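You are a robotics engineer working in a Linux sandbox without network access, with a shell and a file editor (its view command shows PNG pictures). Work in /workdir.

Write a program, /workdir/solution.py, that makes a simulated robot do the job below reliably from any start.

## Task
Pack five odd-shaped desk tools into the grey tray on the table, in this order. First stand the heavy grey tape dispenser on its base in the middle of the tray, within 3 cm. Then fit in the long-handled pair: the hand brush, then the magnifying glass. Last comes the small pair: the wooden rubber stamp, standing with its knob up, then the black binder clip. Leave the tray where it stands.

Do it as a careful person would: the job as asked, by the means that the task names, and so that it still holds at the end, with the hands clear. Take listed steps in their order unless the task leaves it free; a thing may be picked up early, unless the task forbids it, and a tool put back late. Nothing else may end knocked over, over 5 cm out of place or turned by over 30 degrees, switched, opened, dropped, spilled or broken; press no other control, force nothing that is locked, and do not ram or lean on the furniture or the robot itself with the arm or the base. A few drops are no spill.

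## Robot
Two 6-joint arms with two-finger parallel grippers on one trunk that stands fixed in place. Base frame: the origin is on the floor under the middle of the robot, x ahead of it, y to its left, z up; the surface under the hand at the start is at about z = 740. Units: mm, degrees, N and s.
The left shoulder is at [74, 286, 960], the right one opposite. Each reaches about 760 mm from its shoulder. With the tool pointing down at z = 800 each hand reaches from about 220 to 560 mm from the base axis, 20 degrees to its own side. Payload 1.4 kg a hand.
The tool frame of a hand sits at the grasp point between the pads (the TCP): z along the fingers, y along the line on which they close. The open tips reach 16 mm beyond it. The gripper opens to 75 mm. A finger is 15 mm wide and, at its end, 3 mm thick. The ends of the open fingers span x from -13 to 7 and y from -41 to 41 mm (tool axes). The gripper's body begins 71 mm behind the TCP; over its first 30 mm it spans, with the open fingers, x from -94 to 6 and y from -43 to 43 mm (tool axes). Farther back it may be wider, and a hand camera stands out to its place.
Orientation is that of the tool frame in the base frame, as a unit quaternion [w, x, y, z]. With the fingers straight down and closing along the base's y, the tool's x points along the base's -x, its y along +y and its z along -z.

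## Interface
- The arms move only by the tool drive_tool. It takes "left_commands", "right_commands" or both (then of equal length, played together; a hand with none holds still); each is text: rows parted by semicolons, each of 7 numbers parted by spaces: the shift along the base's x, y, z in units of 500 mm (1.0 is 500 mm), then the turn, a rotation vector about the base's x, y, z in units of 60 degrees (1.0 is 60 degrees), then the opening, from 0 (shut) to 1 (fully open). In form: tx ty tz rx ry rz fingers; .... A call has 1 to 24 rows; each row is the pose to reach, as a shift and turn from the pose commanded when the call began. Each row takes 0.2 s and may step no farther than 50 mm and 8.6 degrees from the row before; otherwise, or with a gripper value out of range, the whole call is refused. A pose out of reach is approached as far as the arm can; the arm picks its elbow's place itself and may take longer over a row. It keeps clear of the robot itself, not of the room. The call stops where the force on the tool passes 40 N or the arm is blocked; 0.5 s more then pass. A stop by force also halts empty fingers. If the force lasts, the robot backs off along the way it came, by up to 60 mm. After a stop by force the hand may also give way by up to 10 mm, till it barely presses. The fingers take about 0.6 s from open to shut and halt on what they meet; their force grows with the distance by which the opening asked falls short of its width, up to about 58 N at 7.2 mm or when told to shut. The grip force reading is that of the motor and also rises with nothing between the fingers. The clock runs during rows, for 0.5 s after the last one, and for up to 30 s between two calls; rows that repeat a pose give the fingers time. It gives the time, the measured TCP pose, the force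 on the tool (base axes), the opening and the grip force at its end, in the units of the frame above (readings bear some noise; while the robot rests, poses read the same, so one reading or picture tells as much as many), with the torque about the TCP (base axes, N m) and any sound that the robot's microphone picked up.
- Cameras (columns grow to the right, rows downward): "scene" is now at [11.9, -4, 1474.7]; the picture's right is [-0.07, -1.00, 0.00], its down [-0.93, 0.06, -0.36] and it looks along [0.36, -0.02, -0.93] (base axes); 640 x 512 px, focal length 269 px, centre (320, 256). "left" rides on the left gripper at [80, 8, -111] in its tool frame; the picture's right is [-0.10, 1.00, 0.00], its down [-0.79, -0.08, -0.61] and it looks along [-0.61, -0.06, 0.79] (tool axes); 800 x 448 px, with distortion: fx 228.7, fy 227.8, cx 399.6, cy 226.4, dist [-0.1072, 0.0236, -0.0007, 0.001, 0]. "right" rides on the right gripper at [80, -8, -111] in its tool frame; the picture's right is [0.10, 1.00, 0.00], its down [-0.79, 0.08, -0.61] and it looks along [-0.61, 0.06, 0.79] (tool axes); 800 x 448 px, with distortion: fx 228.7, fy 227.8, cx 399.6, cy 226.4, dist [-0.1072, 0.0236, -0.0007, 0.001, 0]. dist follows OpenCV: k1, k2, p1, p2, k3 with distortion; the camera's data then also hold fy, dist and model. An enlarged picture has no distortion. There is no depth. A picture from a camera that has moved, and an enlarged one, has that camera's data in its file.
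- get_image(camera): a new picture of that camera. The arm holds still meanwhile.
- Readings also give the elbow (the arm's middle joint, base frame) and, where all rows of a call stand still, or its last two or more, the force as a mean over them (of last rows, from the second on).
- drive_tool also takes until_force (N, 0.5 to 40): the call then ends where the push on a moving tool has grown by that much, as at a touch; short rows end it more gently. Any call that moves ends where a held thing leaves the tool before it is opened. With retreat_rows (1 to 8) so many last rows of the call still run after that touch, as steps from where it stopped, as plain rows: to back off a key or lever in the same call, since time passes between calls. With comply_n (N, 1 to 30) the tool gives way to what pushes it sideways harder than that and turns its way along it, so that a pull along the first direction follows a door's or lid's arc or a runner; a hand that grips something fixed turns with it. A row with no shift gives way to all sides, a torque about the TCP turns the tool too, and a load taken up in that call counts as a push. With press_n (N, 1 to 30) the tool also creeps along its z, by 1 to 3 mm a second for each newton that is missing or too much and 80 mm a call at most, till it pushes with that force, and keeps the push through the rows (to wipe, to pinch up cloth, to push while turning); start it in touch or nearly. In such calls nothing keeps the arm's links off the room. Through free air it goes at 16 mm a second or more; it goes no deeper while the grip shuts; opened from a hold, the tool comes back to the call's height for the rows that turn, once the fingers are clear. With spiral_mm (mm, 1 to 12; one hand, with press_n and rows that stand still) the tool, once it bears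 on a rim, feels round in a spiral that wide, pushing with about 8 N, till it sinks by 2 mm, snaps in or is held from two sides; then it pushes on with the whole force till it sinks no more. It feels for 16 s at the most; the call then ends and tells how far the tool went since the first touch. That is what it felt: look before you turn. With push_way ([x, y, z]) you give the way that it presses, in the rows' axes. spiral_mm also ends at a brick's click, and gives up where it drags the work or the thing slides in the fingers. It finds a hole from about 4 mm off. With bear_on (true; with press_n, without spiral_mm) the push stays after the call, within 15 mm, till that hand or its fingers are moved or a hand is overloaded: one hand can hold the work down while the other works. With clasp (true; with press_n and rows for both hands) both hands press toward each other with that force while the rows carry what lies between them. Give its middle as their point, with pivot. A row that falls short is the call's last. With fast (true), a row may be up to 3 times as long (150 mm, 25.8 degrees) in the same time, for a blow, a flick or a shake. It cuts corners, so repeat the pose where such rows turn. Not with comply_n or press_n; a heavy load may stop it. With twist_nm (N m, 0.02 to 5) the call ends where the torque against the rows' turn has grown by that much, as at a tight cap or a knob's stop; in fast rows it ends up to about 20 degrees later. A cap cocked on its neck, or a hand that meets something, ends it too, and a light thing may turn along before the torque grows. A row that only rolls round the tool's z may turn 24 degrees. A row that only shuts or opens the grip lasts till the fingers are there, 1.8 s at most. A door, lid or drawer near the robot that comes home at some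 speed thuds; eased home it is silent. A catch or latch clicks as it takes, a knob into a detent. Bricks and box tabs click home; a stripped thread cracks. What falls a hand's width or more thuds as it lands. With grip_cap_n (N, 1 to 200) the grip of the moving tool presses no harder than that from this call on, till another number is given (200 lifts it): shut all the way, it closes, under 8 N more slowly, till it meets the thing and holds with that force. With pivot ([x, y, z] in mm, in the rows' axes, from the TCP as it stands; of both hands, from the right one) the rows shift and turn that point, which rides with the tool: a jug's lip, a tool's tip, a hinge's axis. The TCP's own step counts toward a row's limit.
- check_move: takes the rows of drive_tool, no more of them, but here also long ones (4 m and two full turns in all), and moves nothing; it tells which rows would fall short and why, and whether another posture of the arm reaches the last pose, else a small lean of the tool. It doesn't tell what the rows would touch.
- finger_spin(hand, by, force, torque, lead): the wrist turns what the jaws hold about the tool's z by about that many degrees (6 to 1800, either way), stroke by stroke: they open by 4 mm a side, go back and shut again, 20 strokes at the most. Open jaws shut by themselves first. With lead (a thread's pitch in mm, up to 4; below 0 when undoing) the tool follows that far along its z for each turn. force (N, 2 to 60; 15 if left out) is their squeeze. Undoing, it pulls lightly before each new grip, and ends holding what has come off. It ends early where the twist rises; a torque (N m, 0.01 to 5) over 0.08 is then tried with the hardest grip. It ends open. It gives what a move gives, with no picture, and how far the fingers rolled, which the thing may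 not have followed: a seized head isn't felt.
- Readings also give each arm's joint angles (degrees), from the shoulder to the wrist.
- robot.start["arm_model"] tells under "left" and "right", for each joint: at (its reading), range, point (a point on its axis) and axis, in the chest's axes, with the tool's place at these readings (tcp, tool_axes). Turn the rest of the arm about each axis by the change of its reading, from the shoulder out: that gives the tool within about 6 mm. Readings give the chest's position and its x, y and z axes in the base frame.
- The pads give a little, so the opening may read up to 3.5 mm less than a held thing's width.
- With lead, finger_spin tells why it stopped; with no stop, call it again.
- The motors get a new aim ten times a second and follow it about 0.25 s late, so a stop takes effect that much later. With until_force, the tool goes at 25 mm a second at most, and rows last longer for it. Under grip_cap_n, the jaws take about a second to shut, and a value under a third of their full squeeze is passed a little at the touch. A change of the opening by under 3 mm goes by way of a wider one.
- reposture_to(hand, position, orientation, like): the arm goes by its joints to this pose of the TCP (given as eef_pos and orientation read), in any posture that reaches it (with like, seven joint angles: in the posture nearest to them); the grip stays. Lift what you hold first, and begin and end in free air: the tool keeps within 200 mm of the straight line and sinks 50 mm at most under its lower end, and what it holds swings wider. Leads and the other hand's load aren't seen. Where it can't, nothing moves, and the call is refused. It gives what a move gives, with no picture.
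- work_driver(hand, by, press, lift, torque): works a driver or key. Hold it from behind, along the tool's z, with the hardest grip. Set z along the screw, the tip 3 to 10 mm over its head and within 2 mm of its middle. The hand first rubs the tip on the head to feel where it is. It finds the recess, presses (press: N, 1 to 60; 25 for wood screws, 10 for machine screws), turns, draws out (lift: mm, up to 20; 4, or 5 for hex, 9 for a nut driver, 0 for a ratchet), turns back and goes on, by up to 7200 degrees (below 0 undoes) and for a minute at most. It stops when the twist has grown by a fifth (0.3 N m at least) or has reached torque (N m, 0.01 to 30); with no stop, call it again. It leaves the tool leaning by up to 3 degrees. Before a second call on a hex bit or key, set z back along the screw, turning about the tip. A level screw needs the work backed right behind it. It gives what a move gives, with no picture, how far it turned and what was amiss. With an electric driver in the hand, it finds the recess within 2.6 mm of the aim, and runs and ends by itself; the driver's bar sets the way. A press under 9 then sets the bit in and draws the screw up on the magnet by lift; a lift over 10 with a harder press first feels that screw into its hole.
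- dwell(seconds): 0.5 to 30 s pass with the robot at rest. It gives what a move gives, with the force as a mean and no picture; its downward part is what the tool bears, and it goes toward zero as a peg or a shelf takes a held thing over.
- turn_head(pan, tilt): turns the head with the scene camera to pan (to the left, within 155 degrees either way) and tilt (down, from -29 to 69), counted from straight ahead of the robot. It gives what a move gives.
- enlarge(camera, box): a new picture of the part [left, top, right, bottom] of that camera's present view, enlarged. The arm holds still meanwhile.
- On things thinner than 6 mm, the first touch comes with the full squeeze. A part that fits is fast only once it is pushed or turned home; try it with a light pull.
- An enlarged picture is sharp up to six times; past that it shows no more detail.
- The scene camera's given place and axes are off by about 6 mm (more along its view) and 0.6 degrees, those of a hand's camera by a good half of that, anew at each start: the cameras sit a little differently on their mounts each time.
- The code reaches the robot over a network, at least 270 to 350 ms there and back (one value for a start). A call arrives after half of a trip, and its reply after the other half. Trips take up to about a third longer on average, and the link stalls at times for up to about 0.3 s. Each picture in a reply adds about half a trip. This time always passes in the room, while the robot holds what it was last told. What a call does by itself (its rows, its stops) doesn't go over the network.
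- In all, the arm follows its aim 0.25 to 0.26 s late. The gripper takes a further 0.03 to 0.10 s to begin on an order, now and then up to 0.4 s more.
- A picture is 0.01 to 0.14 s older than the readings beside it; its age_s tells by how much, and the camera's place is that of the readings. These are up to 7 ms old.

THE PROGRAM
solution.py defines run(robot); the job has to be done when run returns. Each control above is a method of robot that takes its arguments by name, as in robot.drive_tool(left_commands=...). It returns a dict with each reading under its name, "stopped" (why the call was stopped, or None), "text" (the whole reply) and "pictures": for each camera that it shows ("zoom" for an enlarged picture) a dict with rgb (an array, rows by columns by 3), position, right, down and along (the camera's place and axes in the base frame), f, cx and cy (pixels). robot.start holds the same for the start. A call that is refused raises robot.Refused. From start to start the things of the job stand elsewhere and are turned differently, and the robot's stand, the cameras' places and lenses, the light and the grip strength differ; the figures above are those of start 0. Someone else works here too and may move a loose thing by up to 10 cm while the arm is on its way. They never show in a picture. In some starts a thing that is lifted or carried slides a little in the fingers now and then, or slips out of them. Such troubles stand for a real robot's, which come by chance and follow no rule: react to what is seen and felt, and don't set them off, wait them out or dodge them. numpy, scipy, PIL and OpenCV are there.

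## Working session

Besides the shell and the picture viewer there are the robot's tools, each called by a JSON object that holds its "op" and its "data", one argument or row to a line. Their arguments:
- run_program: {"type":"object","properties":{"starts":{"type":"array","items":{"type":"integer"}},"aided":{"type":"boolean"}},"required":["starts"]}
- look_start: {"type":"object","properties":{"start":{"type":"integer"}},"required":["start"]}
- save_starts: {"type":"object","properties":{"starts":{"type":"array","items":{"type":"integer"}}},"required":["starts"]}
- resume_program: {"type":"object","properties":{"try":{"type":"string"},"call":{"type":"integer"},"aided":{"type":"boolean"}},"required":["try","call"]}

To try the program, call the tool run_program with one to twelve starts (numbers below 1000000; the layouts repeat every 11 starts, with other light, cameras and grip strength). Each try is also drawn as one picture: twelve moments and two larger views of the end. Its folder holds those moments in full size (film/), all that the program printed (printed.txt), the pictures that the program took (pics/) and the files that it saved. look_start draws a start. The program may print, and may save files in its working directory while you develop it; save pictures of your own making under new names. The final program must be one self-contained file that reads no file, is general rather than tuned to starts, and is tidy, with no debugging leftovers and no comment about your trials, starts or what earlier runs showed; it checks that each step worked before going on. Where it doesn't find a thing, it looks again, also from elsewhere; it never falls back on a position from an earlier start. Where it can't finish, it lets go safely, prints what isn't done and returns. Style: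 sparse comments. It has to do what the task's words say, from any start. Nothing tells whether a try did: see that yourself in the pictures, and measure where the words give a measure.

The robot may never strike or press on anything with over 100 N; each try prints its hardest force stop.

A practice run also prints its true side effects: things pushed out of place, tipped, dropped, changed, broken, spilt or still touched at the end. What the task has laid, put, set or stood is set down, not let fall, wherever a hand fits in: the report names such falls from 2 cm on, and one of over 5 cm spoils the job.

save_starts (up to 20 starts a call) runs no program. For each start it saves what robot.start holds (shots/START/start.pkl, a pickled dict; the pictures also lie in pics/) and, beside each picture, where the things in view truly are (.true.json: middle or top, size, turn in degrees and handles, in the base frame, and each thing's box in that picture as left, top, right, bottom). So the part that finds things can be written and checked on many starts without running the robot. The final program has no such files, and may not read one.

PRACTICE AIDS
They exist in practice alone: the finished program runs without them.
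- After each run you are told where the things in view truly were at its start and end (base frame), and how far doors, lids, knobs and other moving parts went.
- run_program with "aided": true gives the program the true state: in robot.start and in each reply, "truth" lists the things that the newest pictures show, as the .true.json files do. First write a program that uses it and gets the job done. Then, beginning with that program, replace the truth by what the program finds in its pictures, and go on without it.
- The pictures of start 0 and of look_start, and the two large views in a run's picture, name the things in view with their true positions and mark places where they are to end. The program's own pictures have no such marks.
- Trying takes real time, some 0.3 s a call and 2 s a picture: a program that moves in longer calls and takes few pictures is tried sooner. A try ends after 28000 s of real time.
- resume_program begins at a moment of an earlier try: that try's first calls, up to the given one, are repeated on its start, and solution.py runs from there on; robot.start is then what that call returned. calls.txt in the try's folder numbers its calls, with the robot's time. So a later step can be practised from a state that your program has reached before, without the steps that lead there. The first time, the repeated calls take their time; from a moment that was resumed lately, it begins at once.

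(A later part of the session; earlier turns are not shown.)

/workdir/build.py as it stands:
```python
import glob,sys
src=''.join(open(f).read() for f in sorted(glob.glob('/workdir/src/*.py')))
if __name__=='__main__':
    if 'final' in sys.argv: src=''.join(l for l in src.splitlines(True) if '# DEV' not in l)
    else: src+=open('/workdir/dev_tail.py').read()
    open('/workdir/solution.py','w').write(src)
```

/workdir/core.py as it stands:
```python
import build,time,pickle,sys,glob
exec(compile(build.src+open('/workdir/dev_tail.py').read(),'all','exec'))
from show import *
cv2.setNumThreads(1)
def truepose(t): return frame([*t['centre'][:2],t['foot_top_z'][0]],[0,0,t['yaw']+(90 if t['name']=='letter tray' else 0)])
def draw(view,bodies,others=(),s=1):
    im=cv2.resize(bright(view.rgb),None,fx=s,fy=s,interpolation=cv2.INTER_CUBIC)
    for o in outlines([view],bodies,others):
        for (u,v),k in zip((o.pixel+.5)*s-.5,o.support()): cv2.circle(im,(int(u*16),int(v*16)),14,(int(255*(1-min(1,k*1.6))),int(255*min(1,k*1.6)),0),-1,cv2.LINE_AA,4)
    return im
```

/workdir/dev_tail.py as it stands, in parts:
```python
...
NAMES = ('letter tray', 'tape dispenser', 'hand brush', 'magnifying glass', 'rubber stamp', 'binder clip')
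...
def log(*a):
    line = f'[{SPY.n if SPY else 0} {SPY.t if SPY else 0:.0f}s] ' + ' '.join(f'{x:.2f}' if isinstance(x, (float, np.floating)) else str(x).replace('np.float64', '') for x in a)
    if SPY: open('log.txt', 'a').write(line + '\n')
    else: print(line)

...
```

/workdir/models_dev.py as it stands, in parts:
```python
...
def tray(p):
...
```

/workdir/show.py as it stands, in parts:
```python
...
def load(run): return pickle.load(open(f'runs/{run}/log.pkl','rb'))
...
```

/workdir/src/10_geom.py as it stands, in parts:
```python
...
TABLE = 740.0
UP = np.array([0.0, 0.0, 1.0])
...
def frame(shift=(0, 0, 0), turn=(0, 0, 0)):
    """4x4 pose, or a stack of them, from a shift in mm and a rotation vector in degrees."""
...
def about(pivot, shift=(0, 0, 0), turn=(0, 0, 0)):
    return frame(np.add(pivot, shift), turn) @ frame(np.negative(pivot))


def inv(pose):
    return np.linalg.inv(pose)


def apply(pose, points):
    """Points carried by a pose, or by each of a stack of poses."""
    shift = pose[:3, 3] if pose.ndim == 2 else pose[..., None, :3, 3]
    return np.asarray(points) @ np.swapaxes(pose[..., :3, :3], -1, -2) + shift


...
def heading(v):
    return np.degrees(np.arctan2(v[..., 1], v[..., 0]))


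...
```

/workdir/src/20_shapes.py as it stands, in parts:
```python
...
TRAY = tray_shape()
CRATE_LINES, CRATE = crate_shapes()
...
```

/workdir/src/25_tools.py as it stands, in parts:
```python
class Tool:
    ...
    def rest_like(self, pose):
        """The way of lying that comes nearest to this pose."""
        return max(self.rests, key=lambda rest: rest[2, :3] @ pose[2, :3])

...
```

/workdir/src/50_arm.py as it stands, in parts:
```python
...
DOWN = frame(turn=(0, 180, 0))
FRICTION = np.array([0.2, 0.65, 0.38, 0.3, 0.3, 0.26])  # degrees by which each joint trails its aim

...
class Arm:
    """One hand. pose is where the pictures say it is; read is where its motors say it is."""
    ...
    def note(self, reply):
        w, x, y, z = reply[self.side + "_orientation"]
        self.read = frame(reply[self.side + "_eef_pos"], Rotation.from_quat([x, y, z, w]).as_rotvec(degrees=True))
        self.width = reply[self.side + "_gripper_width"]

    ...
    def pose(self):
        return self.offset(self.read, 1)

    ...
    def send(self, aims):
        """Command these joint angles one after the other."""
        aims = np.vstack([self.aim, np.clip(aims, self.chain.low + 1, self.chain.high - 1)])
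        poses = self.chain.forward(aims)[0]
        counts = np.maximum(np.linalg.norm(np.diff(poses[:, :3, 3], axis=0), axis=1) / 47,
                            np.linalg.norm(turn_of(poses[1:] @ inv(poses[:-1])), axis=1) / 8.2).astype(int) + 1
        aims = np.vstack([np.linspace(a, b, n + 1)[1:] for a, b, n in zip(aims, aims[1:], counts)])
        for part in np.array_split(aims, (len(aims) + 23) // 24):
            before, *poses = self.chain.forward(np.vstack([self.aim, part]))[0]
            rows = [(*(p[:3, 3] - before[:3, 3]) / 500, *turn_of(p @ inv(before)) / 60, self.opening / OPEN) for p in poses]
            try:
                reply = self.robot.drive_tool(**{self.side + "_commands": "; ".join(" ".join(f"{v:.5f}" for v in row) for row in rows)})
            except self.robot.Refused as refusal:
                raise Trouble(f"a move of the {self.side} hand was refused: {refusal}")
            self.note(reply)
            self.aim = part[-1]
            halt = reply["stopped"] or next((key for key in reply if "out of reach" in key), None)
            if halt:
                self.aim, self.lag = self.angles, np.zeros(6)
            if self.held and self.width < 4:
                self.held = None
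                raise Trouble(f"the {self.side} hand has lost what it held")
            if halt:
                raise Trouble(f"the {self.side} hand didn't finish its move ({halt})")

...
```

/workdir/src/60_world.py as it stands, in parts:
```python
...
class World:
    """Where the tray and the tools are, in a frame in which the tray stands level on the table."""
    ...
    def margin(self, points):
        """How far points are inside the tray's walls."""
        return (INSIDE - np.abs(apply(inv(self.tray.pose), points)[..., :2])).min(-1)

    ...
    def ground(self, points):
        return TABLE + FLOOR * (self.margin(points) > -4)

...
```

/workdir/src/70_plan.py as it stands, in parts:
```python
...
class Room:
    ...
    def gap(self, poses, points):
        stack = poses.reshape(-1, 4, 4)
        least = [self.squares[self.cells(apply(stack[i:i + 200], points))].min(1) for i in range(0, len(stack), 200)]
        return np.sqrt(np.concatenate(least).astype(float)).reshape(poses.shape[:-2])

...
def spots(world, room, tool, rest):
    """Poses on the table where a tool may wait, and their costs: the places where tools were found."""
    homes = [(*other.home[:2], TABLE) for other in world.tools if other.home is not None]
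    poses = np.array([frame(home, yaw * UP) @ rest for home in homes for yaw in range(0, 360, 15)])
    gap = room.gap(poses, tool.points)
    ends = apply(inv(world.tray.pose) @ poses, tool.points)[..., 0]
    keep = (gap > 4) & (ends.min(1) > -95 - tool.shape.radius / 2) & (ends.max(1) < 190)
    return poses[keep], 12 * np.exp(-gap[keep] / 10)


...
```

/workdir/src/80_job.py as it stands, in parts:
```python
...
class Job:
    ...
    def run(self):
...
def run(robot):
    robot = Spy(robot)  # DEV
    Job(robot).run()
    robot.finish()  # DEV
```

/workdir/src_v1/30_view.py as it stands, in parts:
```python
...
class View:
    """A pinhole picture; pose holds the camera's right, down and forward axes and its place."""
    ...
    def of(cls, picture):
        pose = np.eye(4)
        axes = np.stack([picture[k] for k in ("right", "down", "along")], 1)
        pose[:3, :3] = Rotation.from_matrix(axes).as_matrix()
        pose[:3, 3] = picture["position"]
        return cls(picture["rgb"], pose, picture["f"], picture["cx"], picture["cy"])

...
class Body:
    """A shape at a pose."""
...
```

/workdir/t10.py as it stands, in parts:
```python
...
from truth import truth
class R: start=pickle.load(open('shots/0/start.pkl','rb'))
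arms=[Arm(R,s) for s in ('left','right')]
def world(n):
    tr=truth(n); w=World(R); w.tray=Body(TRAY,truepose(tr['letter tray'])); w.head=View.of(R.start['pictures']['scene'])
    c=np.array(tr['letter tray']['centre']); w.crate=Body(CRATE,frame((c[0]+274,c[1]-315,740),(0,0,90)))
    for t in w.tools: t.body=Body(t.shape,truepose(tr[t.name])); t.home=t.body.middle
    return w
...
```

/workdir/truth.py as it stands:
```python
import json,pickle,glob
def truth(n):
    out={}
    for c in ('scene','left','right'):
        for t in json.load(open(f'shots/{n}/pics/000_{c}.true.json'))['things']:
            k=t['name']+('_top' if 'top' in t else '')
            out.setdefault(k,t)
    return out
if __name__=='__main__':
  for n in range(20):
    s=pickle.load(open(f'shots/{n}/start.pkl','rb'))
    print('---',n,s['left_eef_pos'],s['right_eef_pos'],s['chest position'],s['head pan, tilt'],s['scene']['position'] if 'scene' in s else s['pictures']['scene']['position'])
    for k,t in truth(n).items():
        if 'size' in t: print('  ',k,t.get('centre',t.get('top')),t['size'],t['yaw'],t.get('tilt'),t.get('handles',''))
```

{"op": "run_program", "data": {
  "starts": [44,45,46,48,49,54],
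  "aided": true
}}

```text
start 44: the program crashed; ended at 40 s after 15 calls; force stops 0; side effects: none; picture: runs/013_start44/film.png
truly, at the start (base frame, mm): tape dispenser middle [431.0, -403.0, 776.0], turned -90.0 degrees; letter tray top [410.0, -33.0, 744.0], turned -90.0 degrees; hand brush middle [388.0, 145.0, 779.0], turned 0.0 degrees; magnifying glass middle [466.0, 290.0, 749.0], turned 71.0 degrees; rubber stamp middle [338.0, -398.0, 779.0], turned -66.0 degrees; binder clip middle [327.0, -212.0, 748.0], turned 108.0 degrees; letter tray middle [410.0, -33.0, 772.0], turned -90.0 degrees; pink notebook cover middle [654.0, 87.0, 785.0], turned to -0.0 degrees (shut 0.0, open 185.0); pink notebook middle [654.0, 89.0, 771.0], turned 4.0 degrees
truly, at the end (base frame, mm): tape dispenser middle [431.0, -403.0, 776.0], turned -90.0 degrees; letter tray top [410.0, -33.0, 744.0], turned -90.0 degrees; hand brush middle [388.0, 145.0, 779.0], turned 0.0 degrees; magnifying glass middle [466.0, 290.0, 749.0], turned 71.0 degrees; rubber stamp middle [338.0, -398.0, 779.0], turned -66.0 degrees; binder clip middle [327.0, -212.0, 748.0], turned 108.0 degrees
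truly, parts that move: pink notebook cover turns from 0 (shut) to 185 (open) degrees: -0 at the start, -0 to -0 on the way, -0 at the end
Traceback (most recent call last):
  File "solution.py", line 1510, in run
    Job(robot).run()
    ~~~~~~~~~~~~~~^^
  File "solution.py", line 1496, in run
    self.transfer(tool)
    ~~~~~~~~~~~~~^^^^^^
  File "solution.py", line 1440, in transfer
    (inside, costs), (outside, outside_costs) = slots(world, room, tool, rest), spots(world, room, tool, rest)
                                                                                ~~~~~^^^^^^^^^^^^^^^^^^^^^^^^^
  File "solution.py", line 1240, in spots
    gap = room.gap(poses, tool.points)
  File "solution.py", line 1144, in gap
    return np.sqrt(np.concatenate(least).astype(float)).reshape(poses.shape[:-2])
                   ~~~~~~~~~~~~~~^^^^^^^
ValueError: need at least one array to concatenate

start 45: the program crashed; ended at 47 s after 17 calls; force stops 0; side effects: none; picture: runs/013_start45/film.png
truly, at the start (base frame, mm): tape dispenser middle [515.0, -421.0, 776.0], turned -90.0 degrees; letter tray top [460.0, -33.0, 744.0], turned -90.0 degrees; hand brush middle [438.0, 124.0, 779.0], turned 0.0 degrees; magnifying glass middle [457.0, 347.0, 749.0], turned -31.0 degrees; rubber stamp middle [527.0, -297.0, 779.0], turned -60.0 degrees; binder clip middle [462.0, -203.0, 748.0], turned -143.0 degrees; letter tray middle [460.0, -33.0, 772.0], turned -90.0 degrees
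truly, at the end (base frame, mm): tape dispenser middle [515.0, -421.0, 776.0], turned -90.0 degrees; letter tray top [460.0, -33.0, 744.0], turned -90.0 degrees; hand brush middle [438.0, 124.0, 779.0], turned 0.0 degrees; magnifying glass middle [457.0, 347.0, 749.0], turned -31.0 degrees; rubber stamp middle [527.0, -297.0, 779.0], turned -60.0 degrees; binder clip middle [462.0, -203.0, 748.0], turned -143.0 degrees
Traceback (most recent call last):
  File "solution.py", line 1510, in run
    Job(robot).run()
    ~~~~~~~~~~~~~~^^
  File "solution.py", line 1496, in run
    self.transfer(tool)
    ~~~~~~~~~~~~~^^^^^^
  File "solution.py", line 1440, in transfer
    (inside, costs), (outside, outside_costs) = slots(world, room, tool, rest), spots(world, room, tool, rest)
                                                                                ~~~~~^^^^^^^^^^^^^^^^^^^^^^^^^
  File "solution.py", line 1240, in spots
    gap = room.gap(poses, tool.points)
  File "solution.py", line 1144, in gap
    return np.sqrt(np.concatenate(least).astype(float)).reshape(poses.shape[:-2])
                   ~~~~~~~~~~~~~~^^^^^^^
ValueError: need at least one array to concatenate

start 46: the program crashed; ended at 42 s after 15 calls; force stops 0; side effects: none; picture: runs/013_start46/film.png
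truly, at the start (base frame, mm): tape dispenser middle [419.0, -373.0, 776.0], turned -90.0 degrees; letter tray top [366.0, 13.0, 744.0], turned -89.0 degrees; hand brush middle [338.0, 195.0, 779.0], turned 0.0 degrees; magnifying glass middle [342.0, 314.0, 749.0], turned 156.0 degrees; rubber stamp middle [338.0, -274.0, 779.0], turned -144.0 degrees; binder clip middle [300.0, -180.0, 748.0], turned -49.0 degrees; letter tray middle [366.0, 13.0, 772.0], turned -89.0 degrees; pink notebook cover middle [604.0, 137.0, 785.0], turned to -0.0 degrees (shut 0.0, open 185.0); pink notebook middle [604.0, 139.0, 771.0], turned 4.0 degrees; left box latch middle [634.0, -113.0, 876.0], turned to 120.0 degrees (shut 0.0, open 120.0); right box latch middle [634.0, -483.0, 876.0], turned to 120.0 degrees (shut 0.0, open 120.0); lilac notebook cover middle [650.0, -51.0, 778.0], turned to -0.0 degrees (shut 0.0, open 185.0); lilac notebook middle [652.0, -50.0, 764.0], turned -111.0 degrees; storage box middle [634.0, -298.0, 822.0], turned -90.0 degrees
truly, at the end (base frame, mm): tape dispenser middle [419.0, -373.0, 776.0], turned -90.0 degrees; letter tray top [366.0, 13.0, 744.0], turned -89.0 degrees; hand brush middle [338.0, 195.0, 779.0], turned 0.0 degrees; magnifying glass middle [342.0, 314.0, 749.0], turned 156.0 degrees; rubber stamp middle [338.0, -274.0, 779.0], turned -144.0 degrees; binder clip middle [300.0, -180.0, 748.0], turned -49.0 degrees; right box latch middle [634.0, -483.0, 876.0], turned to 120.0 degrees (shut 0.0, open 120.0)
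truly, parts that move: pink notebook cover turns from 0 (shut) to 185 (open) degrees: -0 at the start, -0 to -0 on the way, -0 at the end; left box latch turns from 0 (shut) to 120 (open) degrees: 120 at the start, 120 to 120 on the way, 120 at the end; right box latch turns from 0 (shut) to 120 (open) degrees: 120 at the start, 120 to 120 on the way, 120 at the end; lilac notebook cover turns from 0 (shut) to 185 (open) degrees: -0 at the start, -0 to -0 on the way, -0 at the end
Traceback (most recent call last):
  File "solution.py", line 1510, in run
    Job(robot).run()
    ~~~~~~~~~~~~~~^^
  File "solution.py", line 1496, in run
    self.transfer(tool)
    ~~~~~~~~~~~~~^^^^^^
  File "solution.py", line 1440, in transfer
    (inside, costs), (outside, outside_costs) = slots(world, room, tool, rest), spots(world, room, tool, rest)
                                                                                ~~~~~^^^^^^^^^^^^^^^^^^^^^^^^^
  File "solution.py", line 1240, in spots
    gap = room.gap(poses, tool.points)
  File "solution.py", line 1144, in gap
    return np.sqrt(np.concatenate(least).astype(float)).reshape(poses.shape[:-2])
                   ~~~~~~~~~~~~~~^^^^^^^
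ValueError: need at least one array to concatenate

start 48: the program crashed; ended at 45 s after 17 calls; force stops 0; side effects: none; picture: runs/013_start48/film.png
truly, at the start (base frame, mm): tape dispenser middle [516.0, -362.0, 776.0], turned -90.0 degrees; letter tray top [410.0, 17.0, 744.0], turned -90.0 degrees; hand brush middle [388.0, 195.0, 779.0], turned 0.0 degrees; magnifying glass middle [466.0, 372.0, 749.0], turned 153.0 degrees; rubber stamp middle [348.0, -391.0, 779.0], turned 38.0 degrees; binder clip middle [400.0, -166.0, 748.0], turned 112.0 degrees; letter tray middle [410.0, 17.0, 772.0], turned -90.0 degrees; pink notebook cover middle [654.0, 137.0, 785.0], turned to -0.0 degrees (shut 0.0, open 185.0); left box latch middle [684.0, -113.0, 876.0], turned to 120.0 degrees (shut 0.0, open 120.0); pink notebook middle [654.0, 139.0, 771.0], turned 4.0 degrees; storage box middle [684.0, -298.0, 822.0], turned -90.0 degrees; lilac notebook cover middle [700.0, -51.0, 778.0], turned to -0.0 degrees (shut 0.0, open 185.0); lilac notebook middle [702.0, -50.0, 764.0], turned -111.0 degrees
truly, at the end (base frame, mm): tape dispenser middle [516.0, -362.0, 776.0], turned -90.0 degrees; letter tray top [410.0, 17.0, 744.0], turned -90.0 degrees; hand brush middle [388.0, 195.0, 779.0], turned 0.0 degrees; magnifying glass middle [466.0, 372.0, 749.0], turned 153.0 degrees; rubber stamp middle [348.0, -391.0, 779.0], turned 38.0 degrees; binder clip middle [400.0, -166.0, 748.0], turned 112.0 degrees
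truly, parts that move: pink notebook cover turns from 0 (shut) to 185 (open) degrees: -0 at the start, -0 to -0 on the way, -0 at the end; left box latch turns from 0 (shut) to 120 (open) degrees: 120 at the start, 120 to 120 on the way, 120 at the end; lilac notebook cover turns from 0 (shut) to 185 (open) degrees: -0 at the start, -0 to -0 on the way, -0 at the end
Traceback (most recent call last):
  File "solution.py", line 1510, in run
    Job(robot).run()
    ~~~~~~~~~~~~~~^^
  File "solution.py", line 1496, in run
    self.transfer(tool)
    ~~~~~~~~~~~~~^^^^^^
  File "solution.py", line 1440, in transfer
    (inside, costs), (outside, outside_costs) = slots(world, room, tool, rest), spots(world, room, tool, rest)
                                                                                ~~~~~^^^^^^^^^^^^^^^^^^^^^^^^^
  File "solution.py", line 1240, in spots
    gap = room.gap(poses, tool.points)
  File "solution.py", line 1144, in gap
    return np.sqrt(np.concatenate(least).astype(float)).reshape(poses.shape[:-2])
                   ~~~~~~~~~~~~~~^^^^^^^
ValueError: need at least one array to concatenate

start 49: the program crashed; ended at 44 s after 18 calls; force stops 0; side effects: none; picture: runs/013_start49/film.png
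truly, at the start (base frame, mm): tape dispenser middle [469.0, -364.0, 776.0], turned -90.0 degrees; letter tray top [360.0, 17.0, 744.0], turned -90.0 degrees; hand brush middle [339.0, 178.0, 779.0], turned -1.0 degrees; magnifying glass middle [368.0, 429.0, 749.0], turned 3.0 degrees; rubber stamp middle [311.0, -333.0, 779.0], turned -154.0 degrees; binder clip middle [386.0, -212.0, 748.0], turned -11.0 degrees; letter tray middle [360.0, 17.0, 772.0], turned -90.0 degrees; right box latch middle [634.0, -483.0, 876.0], turned to 120.0 degrees (shut 0.0, open 120.0); pink notebook cover middle [604.0, 137.0, 785.0], turned to -0.0 degrees (shut 0.0, open 185.0); pink notebook middle [604.0, 139.0, 771.0], turned 4.0 degrees
truly, at the end (base frame, mm): tape dispenser middle [469.0, -364.0, 776.0], turned -90.0 degrees; letter tray top [360.0, 17.0, 744.0], turned -90.0 degrees; hand brush middle [339.0, 178.0, 779.0], turned -1.0 degrees; magnifying glass middle [368.0, 429.0, 749.0], turned 3.0 degrees; rubber stamp middle [311.0, -333.0, 779.0], turned -154.0 degrees; binder clip middle [386.0, -212.0, 748.0], turned -11.0 degrees; right box latch middle [634.0, -483.0, 876.0], turned to 120.0 degrees (shut 0.0, open 120.0)
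truly, parts that move: right box latch turns from 0 (shut) to 120 (open) degrees: 120 at the start, 120 to 120 on the way, 120 at the end; pink notebook cover turns from 0 (shut) to 185 (open) degrees: -0 at the start, -0 to -0 on the way, -0 at the end
Traceback (most recent call last):
  File "solution.py", line 1510, in run
    Job(robot).run()
    ~~~~~~~~~~~~~~^^
  File "solution.py", line 1496, in run
    self.transfer(tool)
    ~~~~~~~~~~~~~^^^^^^
  File "solution.py", line 1440, in transfer
    (inside, costs), (outside, outside_costs) = slots(world, room, tool, rest), spots(world, room, tool, rest)
                                                                                ~~~~~^^^^^^^^^^^^^^^^^^^^^^^^^
  File "solution.py", line 1240, in spots
    gap = room.gap(poses, tool.points)
  File "solution.py", line 1144, in gap
    return np.sqrt(np.concatenate(least).astype(float)).reshape(poses.shape[:-2])
                   ~~~~~~~~~~~~~~^^^^^^^
ValueError: need at least one array to concatenate

start 54: the program crashed; ended at 40 s after 15 calls; force stops 0; side effects: none; picture: runs/013_start54/film.png
truly, at the start (base frame, mm): tape dispenser middle [552.0, -267.0, 776.0], turned -90.0 degrees; letter tray top [460.0, -33.0, 744.0], turned -90.0 degrees; hand brush middle [438.0, 145.0, 779.0], turned 0.0 degrees; magnifying glass middle [554.0, 304.0, 749.0], turned 43.0 degrees; rubber stamp middle [478.0, -255.0, 779.0], turned -95.0 degrees; binder clip middle [373.0, -298.0, 748.0], turned -176.0 degrees; letter tray middle [460.0, -33.0, 772.0], turned -90.0 degrees
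truly, at the end (base frame, mm): tape dispenser middle [552.0, -267.0, 776.0], turned -90.0 degrees; letter tray top [460.0, -33.0, 744.0], turned -90.0 degrees; hand brush middle [438.0, 145.0, 779.0], turned 0.0 degrees; magnifying glass middle [554.0, 304.0, 749.0], turned 43.0 degrees; rubber stamp middle [478.0, -255.0, 779.0], turned -95.0 degrees; binder clip middle [373.0, -298.0, 748.0], turned -176.0 degrees
Traceback (most recent call last):
  File "solution.py", line 1510, in run
    Job(robot).run()
    ~~~~~~~~~~~~~~^^
  File "solution.py", line 1496, in run
    self.transfer(tool)
    ~~~~~~~~~~~~~^^^^^^
  File "solution.py", line 1440, in transfer
    (inside, costs), (outside, outside_costs) = slots(world, room, tool, rest), spots(world, room, tool, rest)
                                                                                ~~~~~^^^^^^^^^^^^^^^^^^^^^^^^^
  File "solution.py", line 1240, in spots
    gap = room.gap(poses, tool.points)
  File "solution.py", line 1144, in gap
    return np.sqrt(np.concatenate(least).astype(float)).reshape(poses.shape[:-2])
                   ~~~~~~~~~~~~~~^^^^^^^
ValueError: need at least one array to concatenate
```

```bash
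cd /workdir; export OMP_NUM_THREADS=1 OPENBLAS_NUM_THREADS=1
python - <<'E'
s=open('src/70_plan.py').read()
s=s.replace("""for i in range(0, len(stack), 200)]""","""for i in range(0, len(stack) + 1, 200)]""")
s=s.replace("""    homes = [(*other.home[:2], TABLE) for other in world.tools if other.home is not None]
    poses = np.array([frame(home, yaw * UP) @ rest for home in homes for yaw in range(0, 360, 15)])
    gap = room.gap(poses, tool.points)
    ends = apply(inv(world.tray.pose) @ poses, tool.points)[..., 0]
    keep = (gap > 4) & (ends.min(1) > -95 - tool.shape.radius / 2) & (ends.max(1) < 190)
""","""    homes = [other.home for other in world.tools if other.home is not None] + [tool.body.middle]
    poses = np.array([frame((*home[:2], TABLE), yaw * UP) @ rest for home in homes for yaw in range(0, 360, 15)])
    gap = room.gap(poses, tool.points)
    ends = apply(inv(world.tray.pose) @ poses, tool.points)[..., 0]
    keep = (gap > 4) & (ends.min(1) > -95 - tool.shape.radius / 2) & (ends.max(1) < 190) & (world.margin(poses[:, :3, 3]) < 0)
""")
open('src/70_plan.py','w').write(s)
E
cat > mock.py <<'E'
"""logic smoke test: ideal robot, vision replaced by truth, with injected troubles"""
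from core import *
from truth import truth
G=log.__globals__
class Mock:
    class Refused(Exception): pass
    def __init__(s,n,slip,seed):
        s.start=pickle.load(open('shots/0/start.pkl','rb')); s.rng=np.random.default_rng(seed); s.slip=slip; s.n=0
        s.tr=truth(n); s.true={t:truepose(s.tr[t]) for t in NAMES}
        s.pose={}; s.width={}; s.held={}
        for side in ('left','right'):
            w,x,y,z=s.start[side+'_orientation']; s.pose[side]=frame(s.start[side+'_eef_pos'],Rotation.from_quat([x,y,z,w]).as_rotvec(degrees=True)); s.width[side]=75.; s.held[side]=None
        s.cmd=dict(s.pose)
    def reply(s):
        r=dict(stopped=None)
        for side,p in s.pose.items():
            x,y,z,w=Rotation.from_matrix(p[:3,:3]).as_quat(); r[side+'_orientation']=[w,x,y,z]; r[side+'_eef_pos']=p[:3,3]; r[side+'_gripper_width']=s.width[side]
        return r
    def drop(s,side,fall):
        t,h=s.held[side]; p=s.pose[side]@h; rest=t.rest_like(p) if not fall else t.rests[s.rng.integers(len(t.rests))]
        q=p@inv(rest); g=s.job.world.ground(p[:3,3]); s.true[t.name]=frame((*q[:2,3],g),heading(q[:3,0])*UP)@rest; s.held[side]=None
        print('   mock:', 'SLIP' if fall else 'let go', t.name, 'from', round(apply(p,t.shape.corners)[:,2].min()-g,1))
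    def drive_tool(s,**kw):
        s.n+=1
        for side in ('left','right'):
            if side+'_commands' not in kw: continue
            rows=np.array([r.split() for r in kw[side+'_commands'].split(';')],float); assert len(rows)<=24
            st=np.diff(np.vstack([np.zeros(6),rows[:,:6]]),axis=0); assert np.linalg.norm(st[:,:3],axis=1).max()*500<50
            r=rows[-1]; c=s.cmd[side]; s.cmd[side]=c=about(c[:3,3],r[:3]*500,r[3:6]*60)@c; p=c.copy(); o=r[6]*75
            if s.held[side]:
                t,h=s.held[side]; pts=apply(p@h,t.shape.corners); low=pts[:,2].min()-s.job.world.ground(pts.mean(0))
                if low<0: p[2,3]-=low
            s.pose[side]=p
            if s.held[side]:
                if o>s.width[side]: s.drop(side,False); s.width[side]=o
                elif low>10 and s.rng.random()<s.slip: s.drop(side,True); s.width[side]=0
            else:
                if o<s.width[side]-3:
                    for t in s.job.world.tools:
                        h=inv(p)@s.true[t.name]; x,y,z=apply(h,t.points).T; b=(z<16)&(x<8)&(x>z-20)&(np.abs(y)<s.width[side]/2)&(z>-50)
                        if b.any() and np.ptp(y[b])>o: s.held[side]=(t,h); o=np.ptp(y[b])
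                s.width[side]=o
        return s.reply()
def patch(m):
    def find_tray(w):
        w.tray=Body(TRAY,m.true['letter tray']); c=np.array(m.tr['letter tray']['centre']); w.crate=Body(CRATE,frame((c[0]+274,c[1]-315,740),(0,0,90))); return [1]
    def survey(w,views=None):
        for t in w.tools: t.body=Body(t.shape,m.true[t.name])
        return []
    def observe(w,arm,rough,target=None):
        if arm.held: arm.held=Body(target.shape,m.held[arm.side][1])
        return None,[]
    World.find_tray=find_tray; World.survey=survey; World.observe=observe; World.find=lambda *a:True
    World.turn_head=lambda w,*a:setattr(w,'head',View.of(m.start['pictures']['scene'])); Arm.calibrate=lambda a:None
    G['FRICTION']=np.zeros(6)
    G['log']=lambda *a: a[0] in ('plan',) and print('  ',*a)
if __name__=='__main__':
    slip=float(sys.argv[1])
    for n in map(int,sys.argv[2:]):
        m=Mock(n%11,slip,n); patch(m); t0=time.time(); m.job=Job(m); print('--',n); m.job.run(); print('calls',m.n,'cpu',round(time.time()-t0))
E
(timeout 560 python mock.py 0 0 4 > /tmp/a.txt 2>&1 &  timeout 560 python mock.py 0.03 1 > /tmp/b.txt 2>&1; wait); cat /tmp/a.txt /tmp/b.txt
```

```text
-- 0
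   plan tape dispenser right (c0.5 p[ 431. -409.  762.] yaw90 lean0 roll0 open75 tilt0) 
   mock: let go tape dispenser from 0.0
   plan hand brush left (c1.2 p[346. 145. 802.] yaw0 lean0 roll0 open47 tilt0) 
   mock: let go hand brush from 0.0
   plan magnifying glass left (c0.1 p[463.4 282.4 758.1] yaw71 lean0 roll0 open42 tilt0) 
   mock: let go magnifying glass from 0.0
   plan rubber stamp right (c0.3 p[ 337.8 -399.4  803.3] yaw84 lean10 roll0 open56 tilt0) 
   mock: let go rubber stamp from 0.0
   plan binder clip right (c7.3 p[ 337.2 -208.7  758.5] yaw18 lean20 roll0 open40 tilt0) 
   mock: let go binder clip from 0.0
All five tools are packed.
calls 125 cpu 11
-- 4
   plan tape dispenser right (c4.9 p[ 516. -368.  762.] yaw90 lean0 roll0 open69 tilt-8) 
   mock: let go tape dispenser from 0.0
   plan hand brush left (c1.2 p[346. 195. 802.] yaw0 lean0 roll0 open47 tilt0) 
   mock: let go hand brush from 0.0
   plan magnifying glass left (c0.1 p[469.6 370.2 758.1] yaw-27 lean0 roll0 open42 tilt0) 
   mock: let go magnifying glass from 0.0
   plan rubber stamp right (c0.1 p[ 346.8 -389.4  803. ] yaw-52 lean0 roll0 open57 tilt0) 
   mock: let go rubber stamp from 0.0
   plan binder clip right (c5.8 p[ 409.9 -162.   758.5] yaw22 lean20 roll0 open44 tilt0) 
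   mock: let go binder clip from 0.0
All five tools are packed.
calls 124 cpu 10
-- 1
   plan tape dispenser right (c0.8 p[ 515.  -426.6  761.7] yaw90 lean10 roll0 open75 tilt0) 
   mock: let go tape dispenser from 0.0
   plan hand brush left (c4.6 p[395.7 124.  801.6] yaw0 lean10 roll0 open33 tilt0) 
   mock: SLIP hand brush from 100.0
the left hand has lost what it held
   plan hand brush left (c1.8 p[412.6 142.2 770.1] yaw0 lean12 roll-6 open44 tilt0) 
   mock: let go hand brush from 0.0
   plan hand brush left (c2.8 p[398.4 184.5 766.1] yaw-0 lean12 roll-6 open44 tilt0) 
   mock: let go hand brush from 0.0
   plan hand brush left (c4.3 p[398.4 184.5 766.1] yaw0 lean12 roll-6 open44 tilt0) 
   mock: let go hand brush from 0.0
   plan hand brush left (c3.0 p[396.1 184.3 764.5] yaw-0 lean31 roll-6 open45 tilt0) 
   mock: let go hand brush from 0.0
   plan hand brush left (c5.8 p[398.4 184.5 766.1] yaw-0 lean12 roll-6 open44 tilt0) 
   mock: let go hand brush from 0.0
   plan hand brush left (c4.5 p[396.1 184.3 764.5] yaw-0 lean31 roll-6 open45 tilt0) 
   mock: let go hand brush from 0.0
   plan magnifying glass left (c0.1 p[450.1 351.1 758.1] yaw-31 lean0 roll0 open42 tilt0) 
   mock: let go magnifying glass from 0.0
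   plan rubber stamp right (c0.9 p[ 524.1 -297.   802.1] yaw0 lean20 roll0 open57 tilt0) 
   mock: SLIP rubber stamp from 100.0
the right hand has lost what it held
there is no way to take the rubber stamp and fit it in
there is no way to take the rubber stamp and fit it in
there is no way to take the rubber stamp and fit it in
there is no way to take the rubber stamp and fit it in
there is no way to take the rubber stamp and fit it in
there is no way to take the rubber stamp and fit it in
   plan binder clip right (c6.8 p[ 451.1 -190.9  760.6] yaw-54 lean13 roll8 open45 tilt0) 
   mock: let go binder clip from 0.0
Not done: hand brush, rubber stamp
calls 249 cpu 24
```

```bash
cd /workdir; python build.py
```

```text
(no output)
```

{"op": "run_program", "data": {
  "starts": [44,45,46,48,49,54],
  "aided": true
}}

```text
start 44: the program ran to its end; ended at 383 s after 244 calls; force stops 0; side effects: none; picture: runs/014_start44/film.png
truly, at the start (base frame, mm): tape dispenser middle [431.0, -403.0, 776.0], turned -90.0 degrees; letter tray top [410.0, -33.0, 744.0], turned -90.0 degrees; hand brush middle [388.0, 145.0, 779.0], turned 0.0 degrees; magnifying glass middle [466.0, 290.0, 749.0], turned 71.0 degrees; rubber stamp middle [338.0, -398.0, 779.0], turned -66.0 degrees; binder clip middle [327.0, -212.0, 748.0], turned 108.0 degrees; letter tray middle [410.0, -33.0, 772.0], turned -90.0 degrees; pink notebook cover middle [654.0, 87.0, 785.0], turned to -0.0 degrees (shut 0.0, open 185.0); pink notebook middle [654.0, 89.0, 771.0], turned 4.0 degrees
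truly, at the end (base frame, mm): tape dispenser middle [411.0, -52.0, 780.0], turned -90.0 degrees; letter tray top [410.0, -33.0, 744.0], turned -90.0 degrees; hand brush middle [409.0, 50.0, 783.0], turned 0.0 degrees; magnifying glass middle [303.0, -63.0, 753.0], turned 65.0 degrees; rubber stamp middle [495.0, -105.0, 783.0], turned -36.0 degrees; binder clip middle [342.0, -118.0, 752.0], turned -149.0 degrees
truly, parts that move: pink notebook cover turns from 0 (shut) to 185 (open) degrees: -0 at the start, -0 to -0 on the way, -0 at the end; right box latch turns from 0 (shut) to 120 (open) degrees: 120 at the start, 120 to 120 on the way, 120 at the end; left box latch turns from 0 (shut) to 120 (open) degrees: 120 at the start, 120 to 120 on the way, 120 at the end; lilac notebook cover turns from 0 (shut) to 185 (open) degrees: -0 at the start, -0 to -0 on the way, -0 at the end; four-sticker case lid turns from 0 (shut) to 175 (open) degrees: -0 at the start, -0 to -0 on the way, -0 at the end; three-sticker case catch turns from 0 (shut) to 80 (open) degrees: -0 at the start, -0 to -0 on the way, -0 at the end; flowered notebook cover turns from 0 (shut) to 185 (open) degrees: -0 at the start, -0 to -0 on the way, -0 at the end
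the magnifying glass has slipped out
the magnifying glass has slipped out
the binder clip doesn't get all the way down
All five tools are packed.

start 45: the program ran to its end; ended at 506 s after 311 calls; force stops 0; side effects: none; picture: runs/014_start45/film.png
truly, at the start (base frame, mm): tape dispenser middle [515.0, -421.0, 776.0], turned -90.0 degrees; letter tray top [460.0, -33.0, 744.0], turned -90.0 degrees; hand brush middle [438.0, 124.0, 779.0], turned 0.0 degrees; magnifying glass middle [457.0, 347.0, 749.0], turned -31.0 degrees; rubber stamp middle [527.0, -297.0, 779.0], turned -60.0 degrees; binder clip middle [462.0, -203.0, 748.0], turned -143.0 degrees; letter tray middle [460.0, -33.0, 772.0], turned -90.0 degrees
truly, at the end (base frame, mm): tape dispenser middle [456.0, -60.0, 780.0], turned 92.0 degrees; letter tray top [450.0, -43.0, 744.0], turned -88.0 degrees; hand brush middle [386.0, -38.0, 785.0], turned -122.0 degrees; magnifying glass middle [535.0, -32.0, 753.0], turned -67.0 degrees; rubber stamp middle [345.0, 30.0, 783.0], turned -13.0 degrees; binder clip middle [462.0, -203.0, 748.0], turned -143.0 degrees
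truly, parts that move: right box latch turns from 0 (shut) to 120 (open) degrees: 120 at the start, 120 to 120 on the way, 120 at the end; left box latch turns from 0 (shut) to 120 (open) degrees: 120 at the start, 120 to 120 on the way, 120 at the end; lilac notebook cover turns from 0 (shut) to 185 (open) degrees: -0 at the start, -0 to -0 on the way, -0 at the end; pink notebook cover turns from 0 (shut) to 185 (open) degrees: -0 at the start, -0 to -0 on the way, -0 at the end; four-sticker case lid turns from 0 (shut) to 175 (open) degrees: -0 at the start, -0 to -0 on the way, -0 at the end; flowered notebook cover turns from 0 (shut) to 185 (open) degrees: -0 at the start, -0 to -0 on the way, -0 at the end; three-sticker case catch turns from 0 (shut) to 80 (open) degrees: -0 at the start, -0 to -0 on the way, -0 at the end
the tape dispenser has slipped out
something is in the way of the hand brush
something is in the way of the hand brush
something is in the way of the hand brush
there is no way to take the binder clip and fit it in
there is no way to take the binder clip and fit it in
there is no way to take the binder clip and fit it in
there is no way to take the binder clip and fit it in
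there is no way to take the binder clip and fit it in
there is no way to take the binder clip and fit it in
there is no way to take the binder clip and fit it in
Not done: binder clip

start 46: the program ran to its end; ended at 287 s after 184 calls; force stops 0; side effects: none; picture: runs/014_start46/film.png
truly, at the start (base frame, mm): tape dispenser middle [419.0, -373.0, 776.0], turned -90.0 degrees; letter tray top [366.0, 13.0, 744.0], turned -89.0 degrees; hand brush middle [338.0, 195.0, 779.0], turned 0.0 degrees; magnifying glass middle [342.0, 314.0, 749.0], turned 156.0 degrees; rubber stamp middle [338.0, -274.0, 779.0], turned -144.0 degrees; binder clip middle [300.0, -180.0, 748.0], turned -49.0 degrees; letter tray middle [366.0, 13.0, 772.0], turned -89.0 degrees; pink notebook cover middle [604.0, 137.0, 785.0], turned to -0.0 degrees (shut 0.0, open 185.0); pink notebook middle [604.0, 139.0, 771.0], turned 4.0 degrees; left box latch middle [634.0, -113.0, 876.0], turned to 120.0 degrees (shut 0.0, open 120.0); right box latch middle [634.0, -483.0, 876.0], turned to 120.0 degrees (shut 0.0, open 120.0); lilac notebook cover middle [650.0, -51.0, 778.0], turned to -0.0 degrees (shut 0.0, open 185.0); lilac notebook middle [652.0, -50.0, 764.0], turned -111.0 degrees; storage box middle [634.0, -298.0, 822.0], turned -90.0 degrees
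truly, at the end (base frame, mm): tape dispenser middle [373.0, -8.0, 780.0], turned -89.0 degrees; letter tray top [367.0, 12.0, 744.0], turned -89.0 degrees; hand brush middle [354.0, 97.0, 783.0], turned 1.0 degrees; magnifying glass middle [263.0, -14.0, 753.0], turned 66.0 degrees; rubber stamp middle [307.0, -57.0, 783.0], turned -88.0 degrees; binder clip middle [458.0, -10.0, 752.0], turned -88.0 degrees; right box latch middle [634.0, -483.0, 876.0], turned to 120.0 degrees (shut 0.0, open 120.0)
truly, parts that move: pink notebook cover turns from 0 (shut) to 185 (open) degrees: -0 at the start, -0 to -0 on the way, -0 at the end; left box latch turns from 0 (shut) to 120 (open) degrees: 120 at the start, 120 to 120 on the way, 120 at the end; right box latch turns from 0 (shut) to 120 (open) degrees: 120 at the start, 120 to 120 on the way, 120 at the end; lilac notebook cover turns from 0 (shut) to 185 (open) degrees: -0 at the start, -0 to -0 on the way, -0 at the end; four-sticker case lid turns from 0 (shut) to 175 (open) degrees: -0 at the start, -0 to -0 on the way, -0 at the end; flowered notebook cover turns from 0 (shut) to 185 (open) degrees: -0 at the start, -0 to -0 on the way, -0 at the end; three-sticker case catch turns from 0 (shut) to 80 (open) degrees: -0 at the start, -0 to -0 on the way, -0 at the end
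All five tools are packed.

start 48: the program ran to its end; ended at 328 s after 200 calls; force stops 0; side effects: none; picture: runs/014_start48/film.png
truly, at the start (base frame, mm): tape dispenser middle [516.0, -362.0, 776.0], turned -90.0 degrees; letter tray top [410.0, 17.0, 744.0], turned -90.0 degrees; hand brush middle [388.0, 195.0, 779.0], turned 0.0 degrees; magnifying glass middle [466.0, 372.0, 749.0], turned 153.0 degrees; rubber stamp middle [348.0, -391.0, 779.0], turned 38.0 degrees; binder clip middle [400.0, -166.0, 748.0], turned 112.0 degrees; letter tray middle [410.0, 17.0, 772.0], turned -90.0 degrees; pink notebook cover middle [654.0, 137.0, 785.0], turned to -0.0 degrees (shut 0.0, open 185.0); left box latch middle [684.0, -113.0, 876.0], turned to 120.0 degrees (shut 0.0, open 120.0); pink notebook middle [654.0, 139.0, 771.0], turned 4.0 degrees; storage box middle [684.0, -298.0, 822.0], turned -90.0 degrees; lilac notebook cover middle [700.0, -51.0, 778.0], turned to -0.0 degrees (shut 0.0, open 185.0); lilac notebook middle [702.0, -50.0, 764.0], turned -111.0 degrees
truly, at the end (base frame, mm): tape dispenser middle [413.0, -2.0, 780.0], turned -90.0 degrees; letter tray top [410.0, 17.0, 744.0], turned -90.0 degrees; hand brush middle [403.0, 102.0, 783.0], turned 0.0 degrees; magnifying glass middle [305.0, -9.0, 753.0], turned 66.0 degrees; rubber stamp middle [346.0, -52.0, 783.0], turned 89.0 degrees; binder clip middle [492.0, -2.0, 752.0], turned 136.0 degrees
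truly, parts that move: pink notebook cover turns from 0 (shut) to 185 (open) degrees: -0 at the start, -0 to -0 on the way, -0 at the end; left box latch turns from 0 (shut) to 120 (open) degrees: 120 at the start, 120 to 120 on the way, 120 at the end; lilac notebook cover turns from 0 (shut) to 185 (open) degrees: -0 at the start, -0 to -0 on the way, -0 at the end; right box latch turns from 0 (shut) to 120 (open) degrees: 120 at the start, 120 to 120 on the way, 120 at the end; four-sticker case lid turns from 0 (shut) to 175 (open) degrees: -0 at the start, -0 to -0 on the way, -0 at the end; flowered notebook cover turns from 0 (shut) to 185 (open) degrees: -0 at the start, -0 to -0 on the way, -0 at the end; three-sticker case catch turns from 0 (shut) to 80 (open) degrees: -0 at the start, -0 to -0 on the way, -0 at the end
All five tools are packed.

start 49: the program ran to its end; ended at 472 s after 314 calls; force stops 0; side effects: none; picture: runs/014_start49/film.png
truly, at the start (base frame, mm): tape dispenser middle [469.0, -364.0, 776.0], turned -90.0 degrees; letter tray top [360.0, 17.0, 744.0], turned -90.0 degrees; hand brush middle [339.0, 178.0, 779.0], turned -1.0 degrees; magnifying glass middle [368.0, 429.0, 749.0], turned 3.0 degrees; rubber stamp middle [311.0, -333.0, 779.0], turned -154.0 degrees; binder clip middle [386.0, -212.0, 748.0], turned -11.0 degrees; letter tray middle [360.0, 17.0, 772.0], turned -90.0 degrees; right box latch middle [634.0, -483.0, 876.0], turned to 120.0 degrees (shut 0.0, open 120.0); pink notebook cover middle [604.0, 137.0, 785.0], turned to -0.0 degrees (shut 0.0, open 185.0); pink notebook middle [604.0, 139.0, 771.0], turned 4.0 degrees
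truly, at the end (base frame, mm): tape dispenser middle [362.0, 4.0, 780.0], turned 90.0 degrees; letter tray top [360.0, 17.0, 744.0], turned -90.0 degrees; hand brush middle [359.0, 105.0, 783.0], turned 0.0 degrees; magnifying glass middle [258.0, 2.0, 753.0], turned -66.0 degrees; rubber stamp middle [439.0, -41.0, 783.0], turned -106.0 degrees; binder clip middle [470.0, 42.0, 752.0], turned -14.0 degrees
truly, parts that move: right box latch turns from 0 (shut) to 120 (open) degrees: 120 at the start, 120 to 120 on the way, 120 at the end; pink notebook cover turns from 0 (shut) to 185 (open) degrees: -0 at the start, -0 to -0 on the way, -0 at the end; left box latch turns from 0 (shut) to 120 (open) degrees: 120 at the start, 120 to 120 on the way, 120 at the end; lilac notebook cover turns from 0 (shut) to 185 (open) degrees: -0 at the start, -0 to -0 on the way, -0 at the end; four-sticker case lid turns from 0 (shut) to 175 (open) degrees: -0 at the start, -0 to -0 on the way, -0 at the end; flowered notebook cover turns from 0 (shut) to 185 (open) degrees: -0 at the start, -0 to -0 on the way, -0 at the end; three-sticker case catch turns from 0 (shut) to 80 (open) degrees: -0 at the start, -0 to -0 on the way, -0 at the end
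there is no way to take the tape dispenser and fit it in
the fingers don't get down round the tape dispenser
the fingers don't get down round the tape dispenser
the fingers don't get down round the tape dispenser
there is no way to take the binder clip and fit it in
there is no way to take the binder clip and fit it in
there is no way to take the binder clip and fit it in
there is no way to take the binder clip and fit it in
there is no way to take the binder clip and fit it in
there is no way to take the binder clip and fit it in
Not done: binder clip

start 54: the program ran to its end; ended at 353 s after 222 calls; force stops 0; side effects: none; picture: runs/014_start54/film.png
truly, at the start (base frame, mm): tape dispenser middle [552.0, -267.0, 776.0], turned -90.0 degrees; letter tray top [460.0, -33.0, 744.0], turned -90.0 degrees; hand brush middle [438.0, 145.0, 779.0], turned 0.0 degrees; magnifying glass middle [554.0, 304.0, 749.0], turned 43.0 degrees; rubber stamp middle [478.0, -255.0, 779.0], turned -95.0 degrees; binder clip middle [373.0, -298.0, 748.0], turned -176.0 degrees; letter tray middle [460.0, -33.0, 772.0], turned -90.0 degrees
truly, at the end (base frame, mm): tape dispenser middle [464.0, -47.0, 780.0], turned -90.0 degrees; letter tray top [460.0, -33.0, 744.0], turned -90.0 degrees; hand brush middle [461.0, 52.0, 783.0], turned 0.0 degrees; magnifying glass middle [356.0, -54.0, 753.0], turned -66.0 degrees; rubber stamp middle [389.0, -10.0, 783.0], turned -59.0 degrees; binder clip middle [530.0, -106.0, 752.0], turned 0.0 degrees
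truly, parts that move: left box latch turns from 0 (shut) to 120 (open) degrees: 120 at the start, 120 to 120 on the way, 120 at the end; lilac notebook cover turns from 0 (shut) to 185 (open) degrees: -0 at the start, -0 to -0 on the way, -0 at the end; right box latch turns from 0 (shut) to 120 (open) degrees: 120 at the start, 120 to 120 on the way, 120 at the end; four-sticker case lid turns from 0 (shut) to 175 (open) degrees: -0 at the start, -0 to -0 on the way, -0 at the end; pink notebook cover turns from 0 (shut) to 185 (open) degrees: -0 at the start, -0 to -0 on the way, -0 at the end; flowered notebook cover turns from 0 (shut) to 185 (open) degrees: -0 at the start, -0 to -0 on the way, -0 at the end; three-sticker case catch turns from 0 (shut) to 80 (open) degrees: -0 at the start, -0 to -0 on the way, -0 at the end; white notebook cover turns from 0 (shut) to 185 (open) degrees: -0 at the start, -0 to -0 on the way, -0 at the end
All five tools are packed.
```

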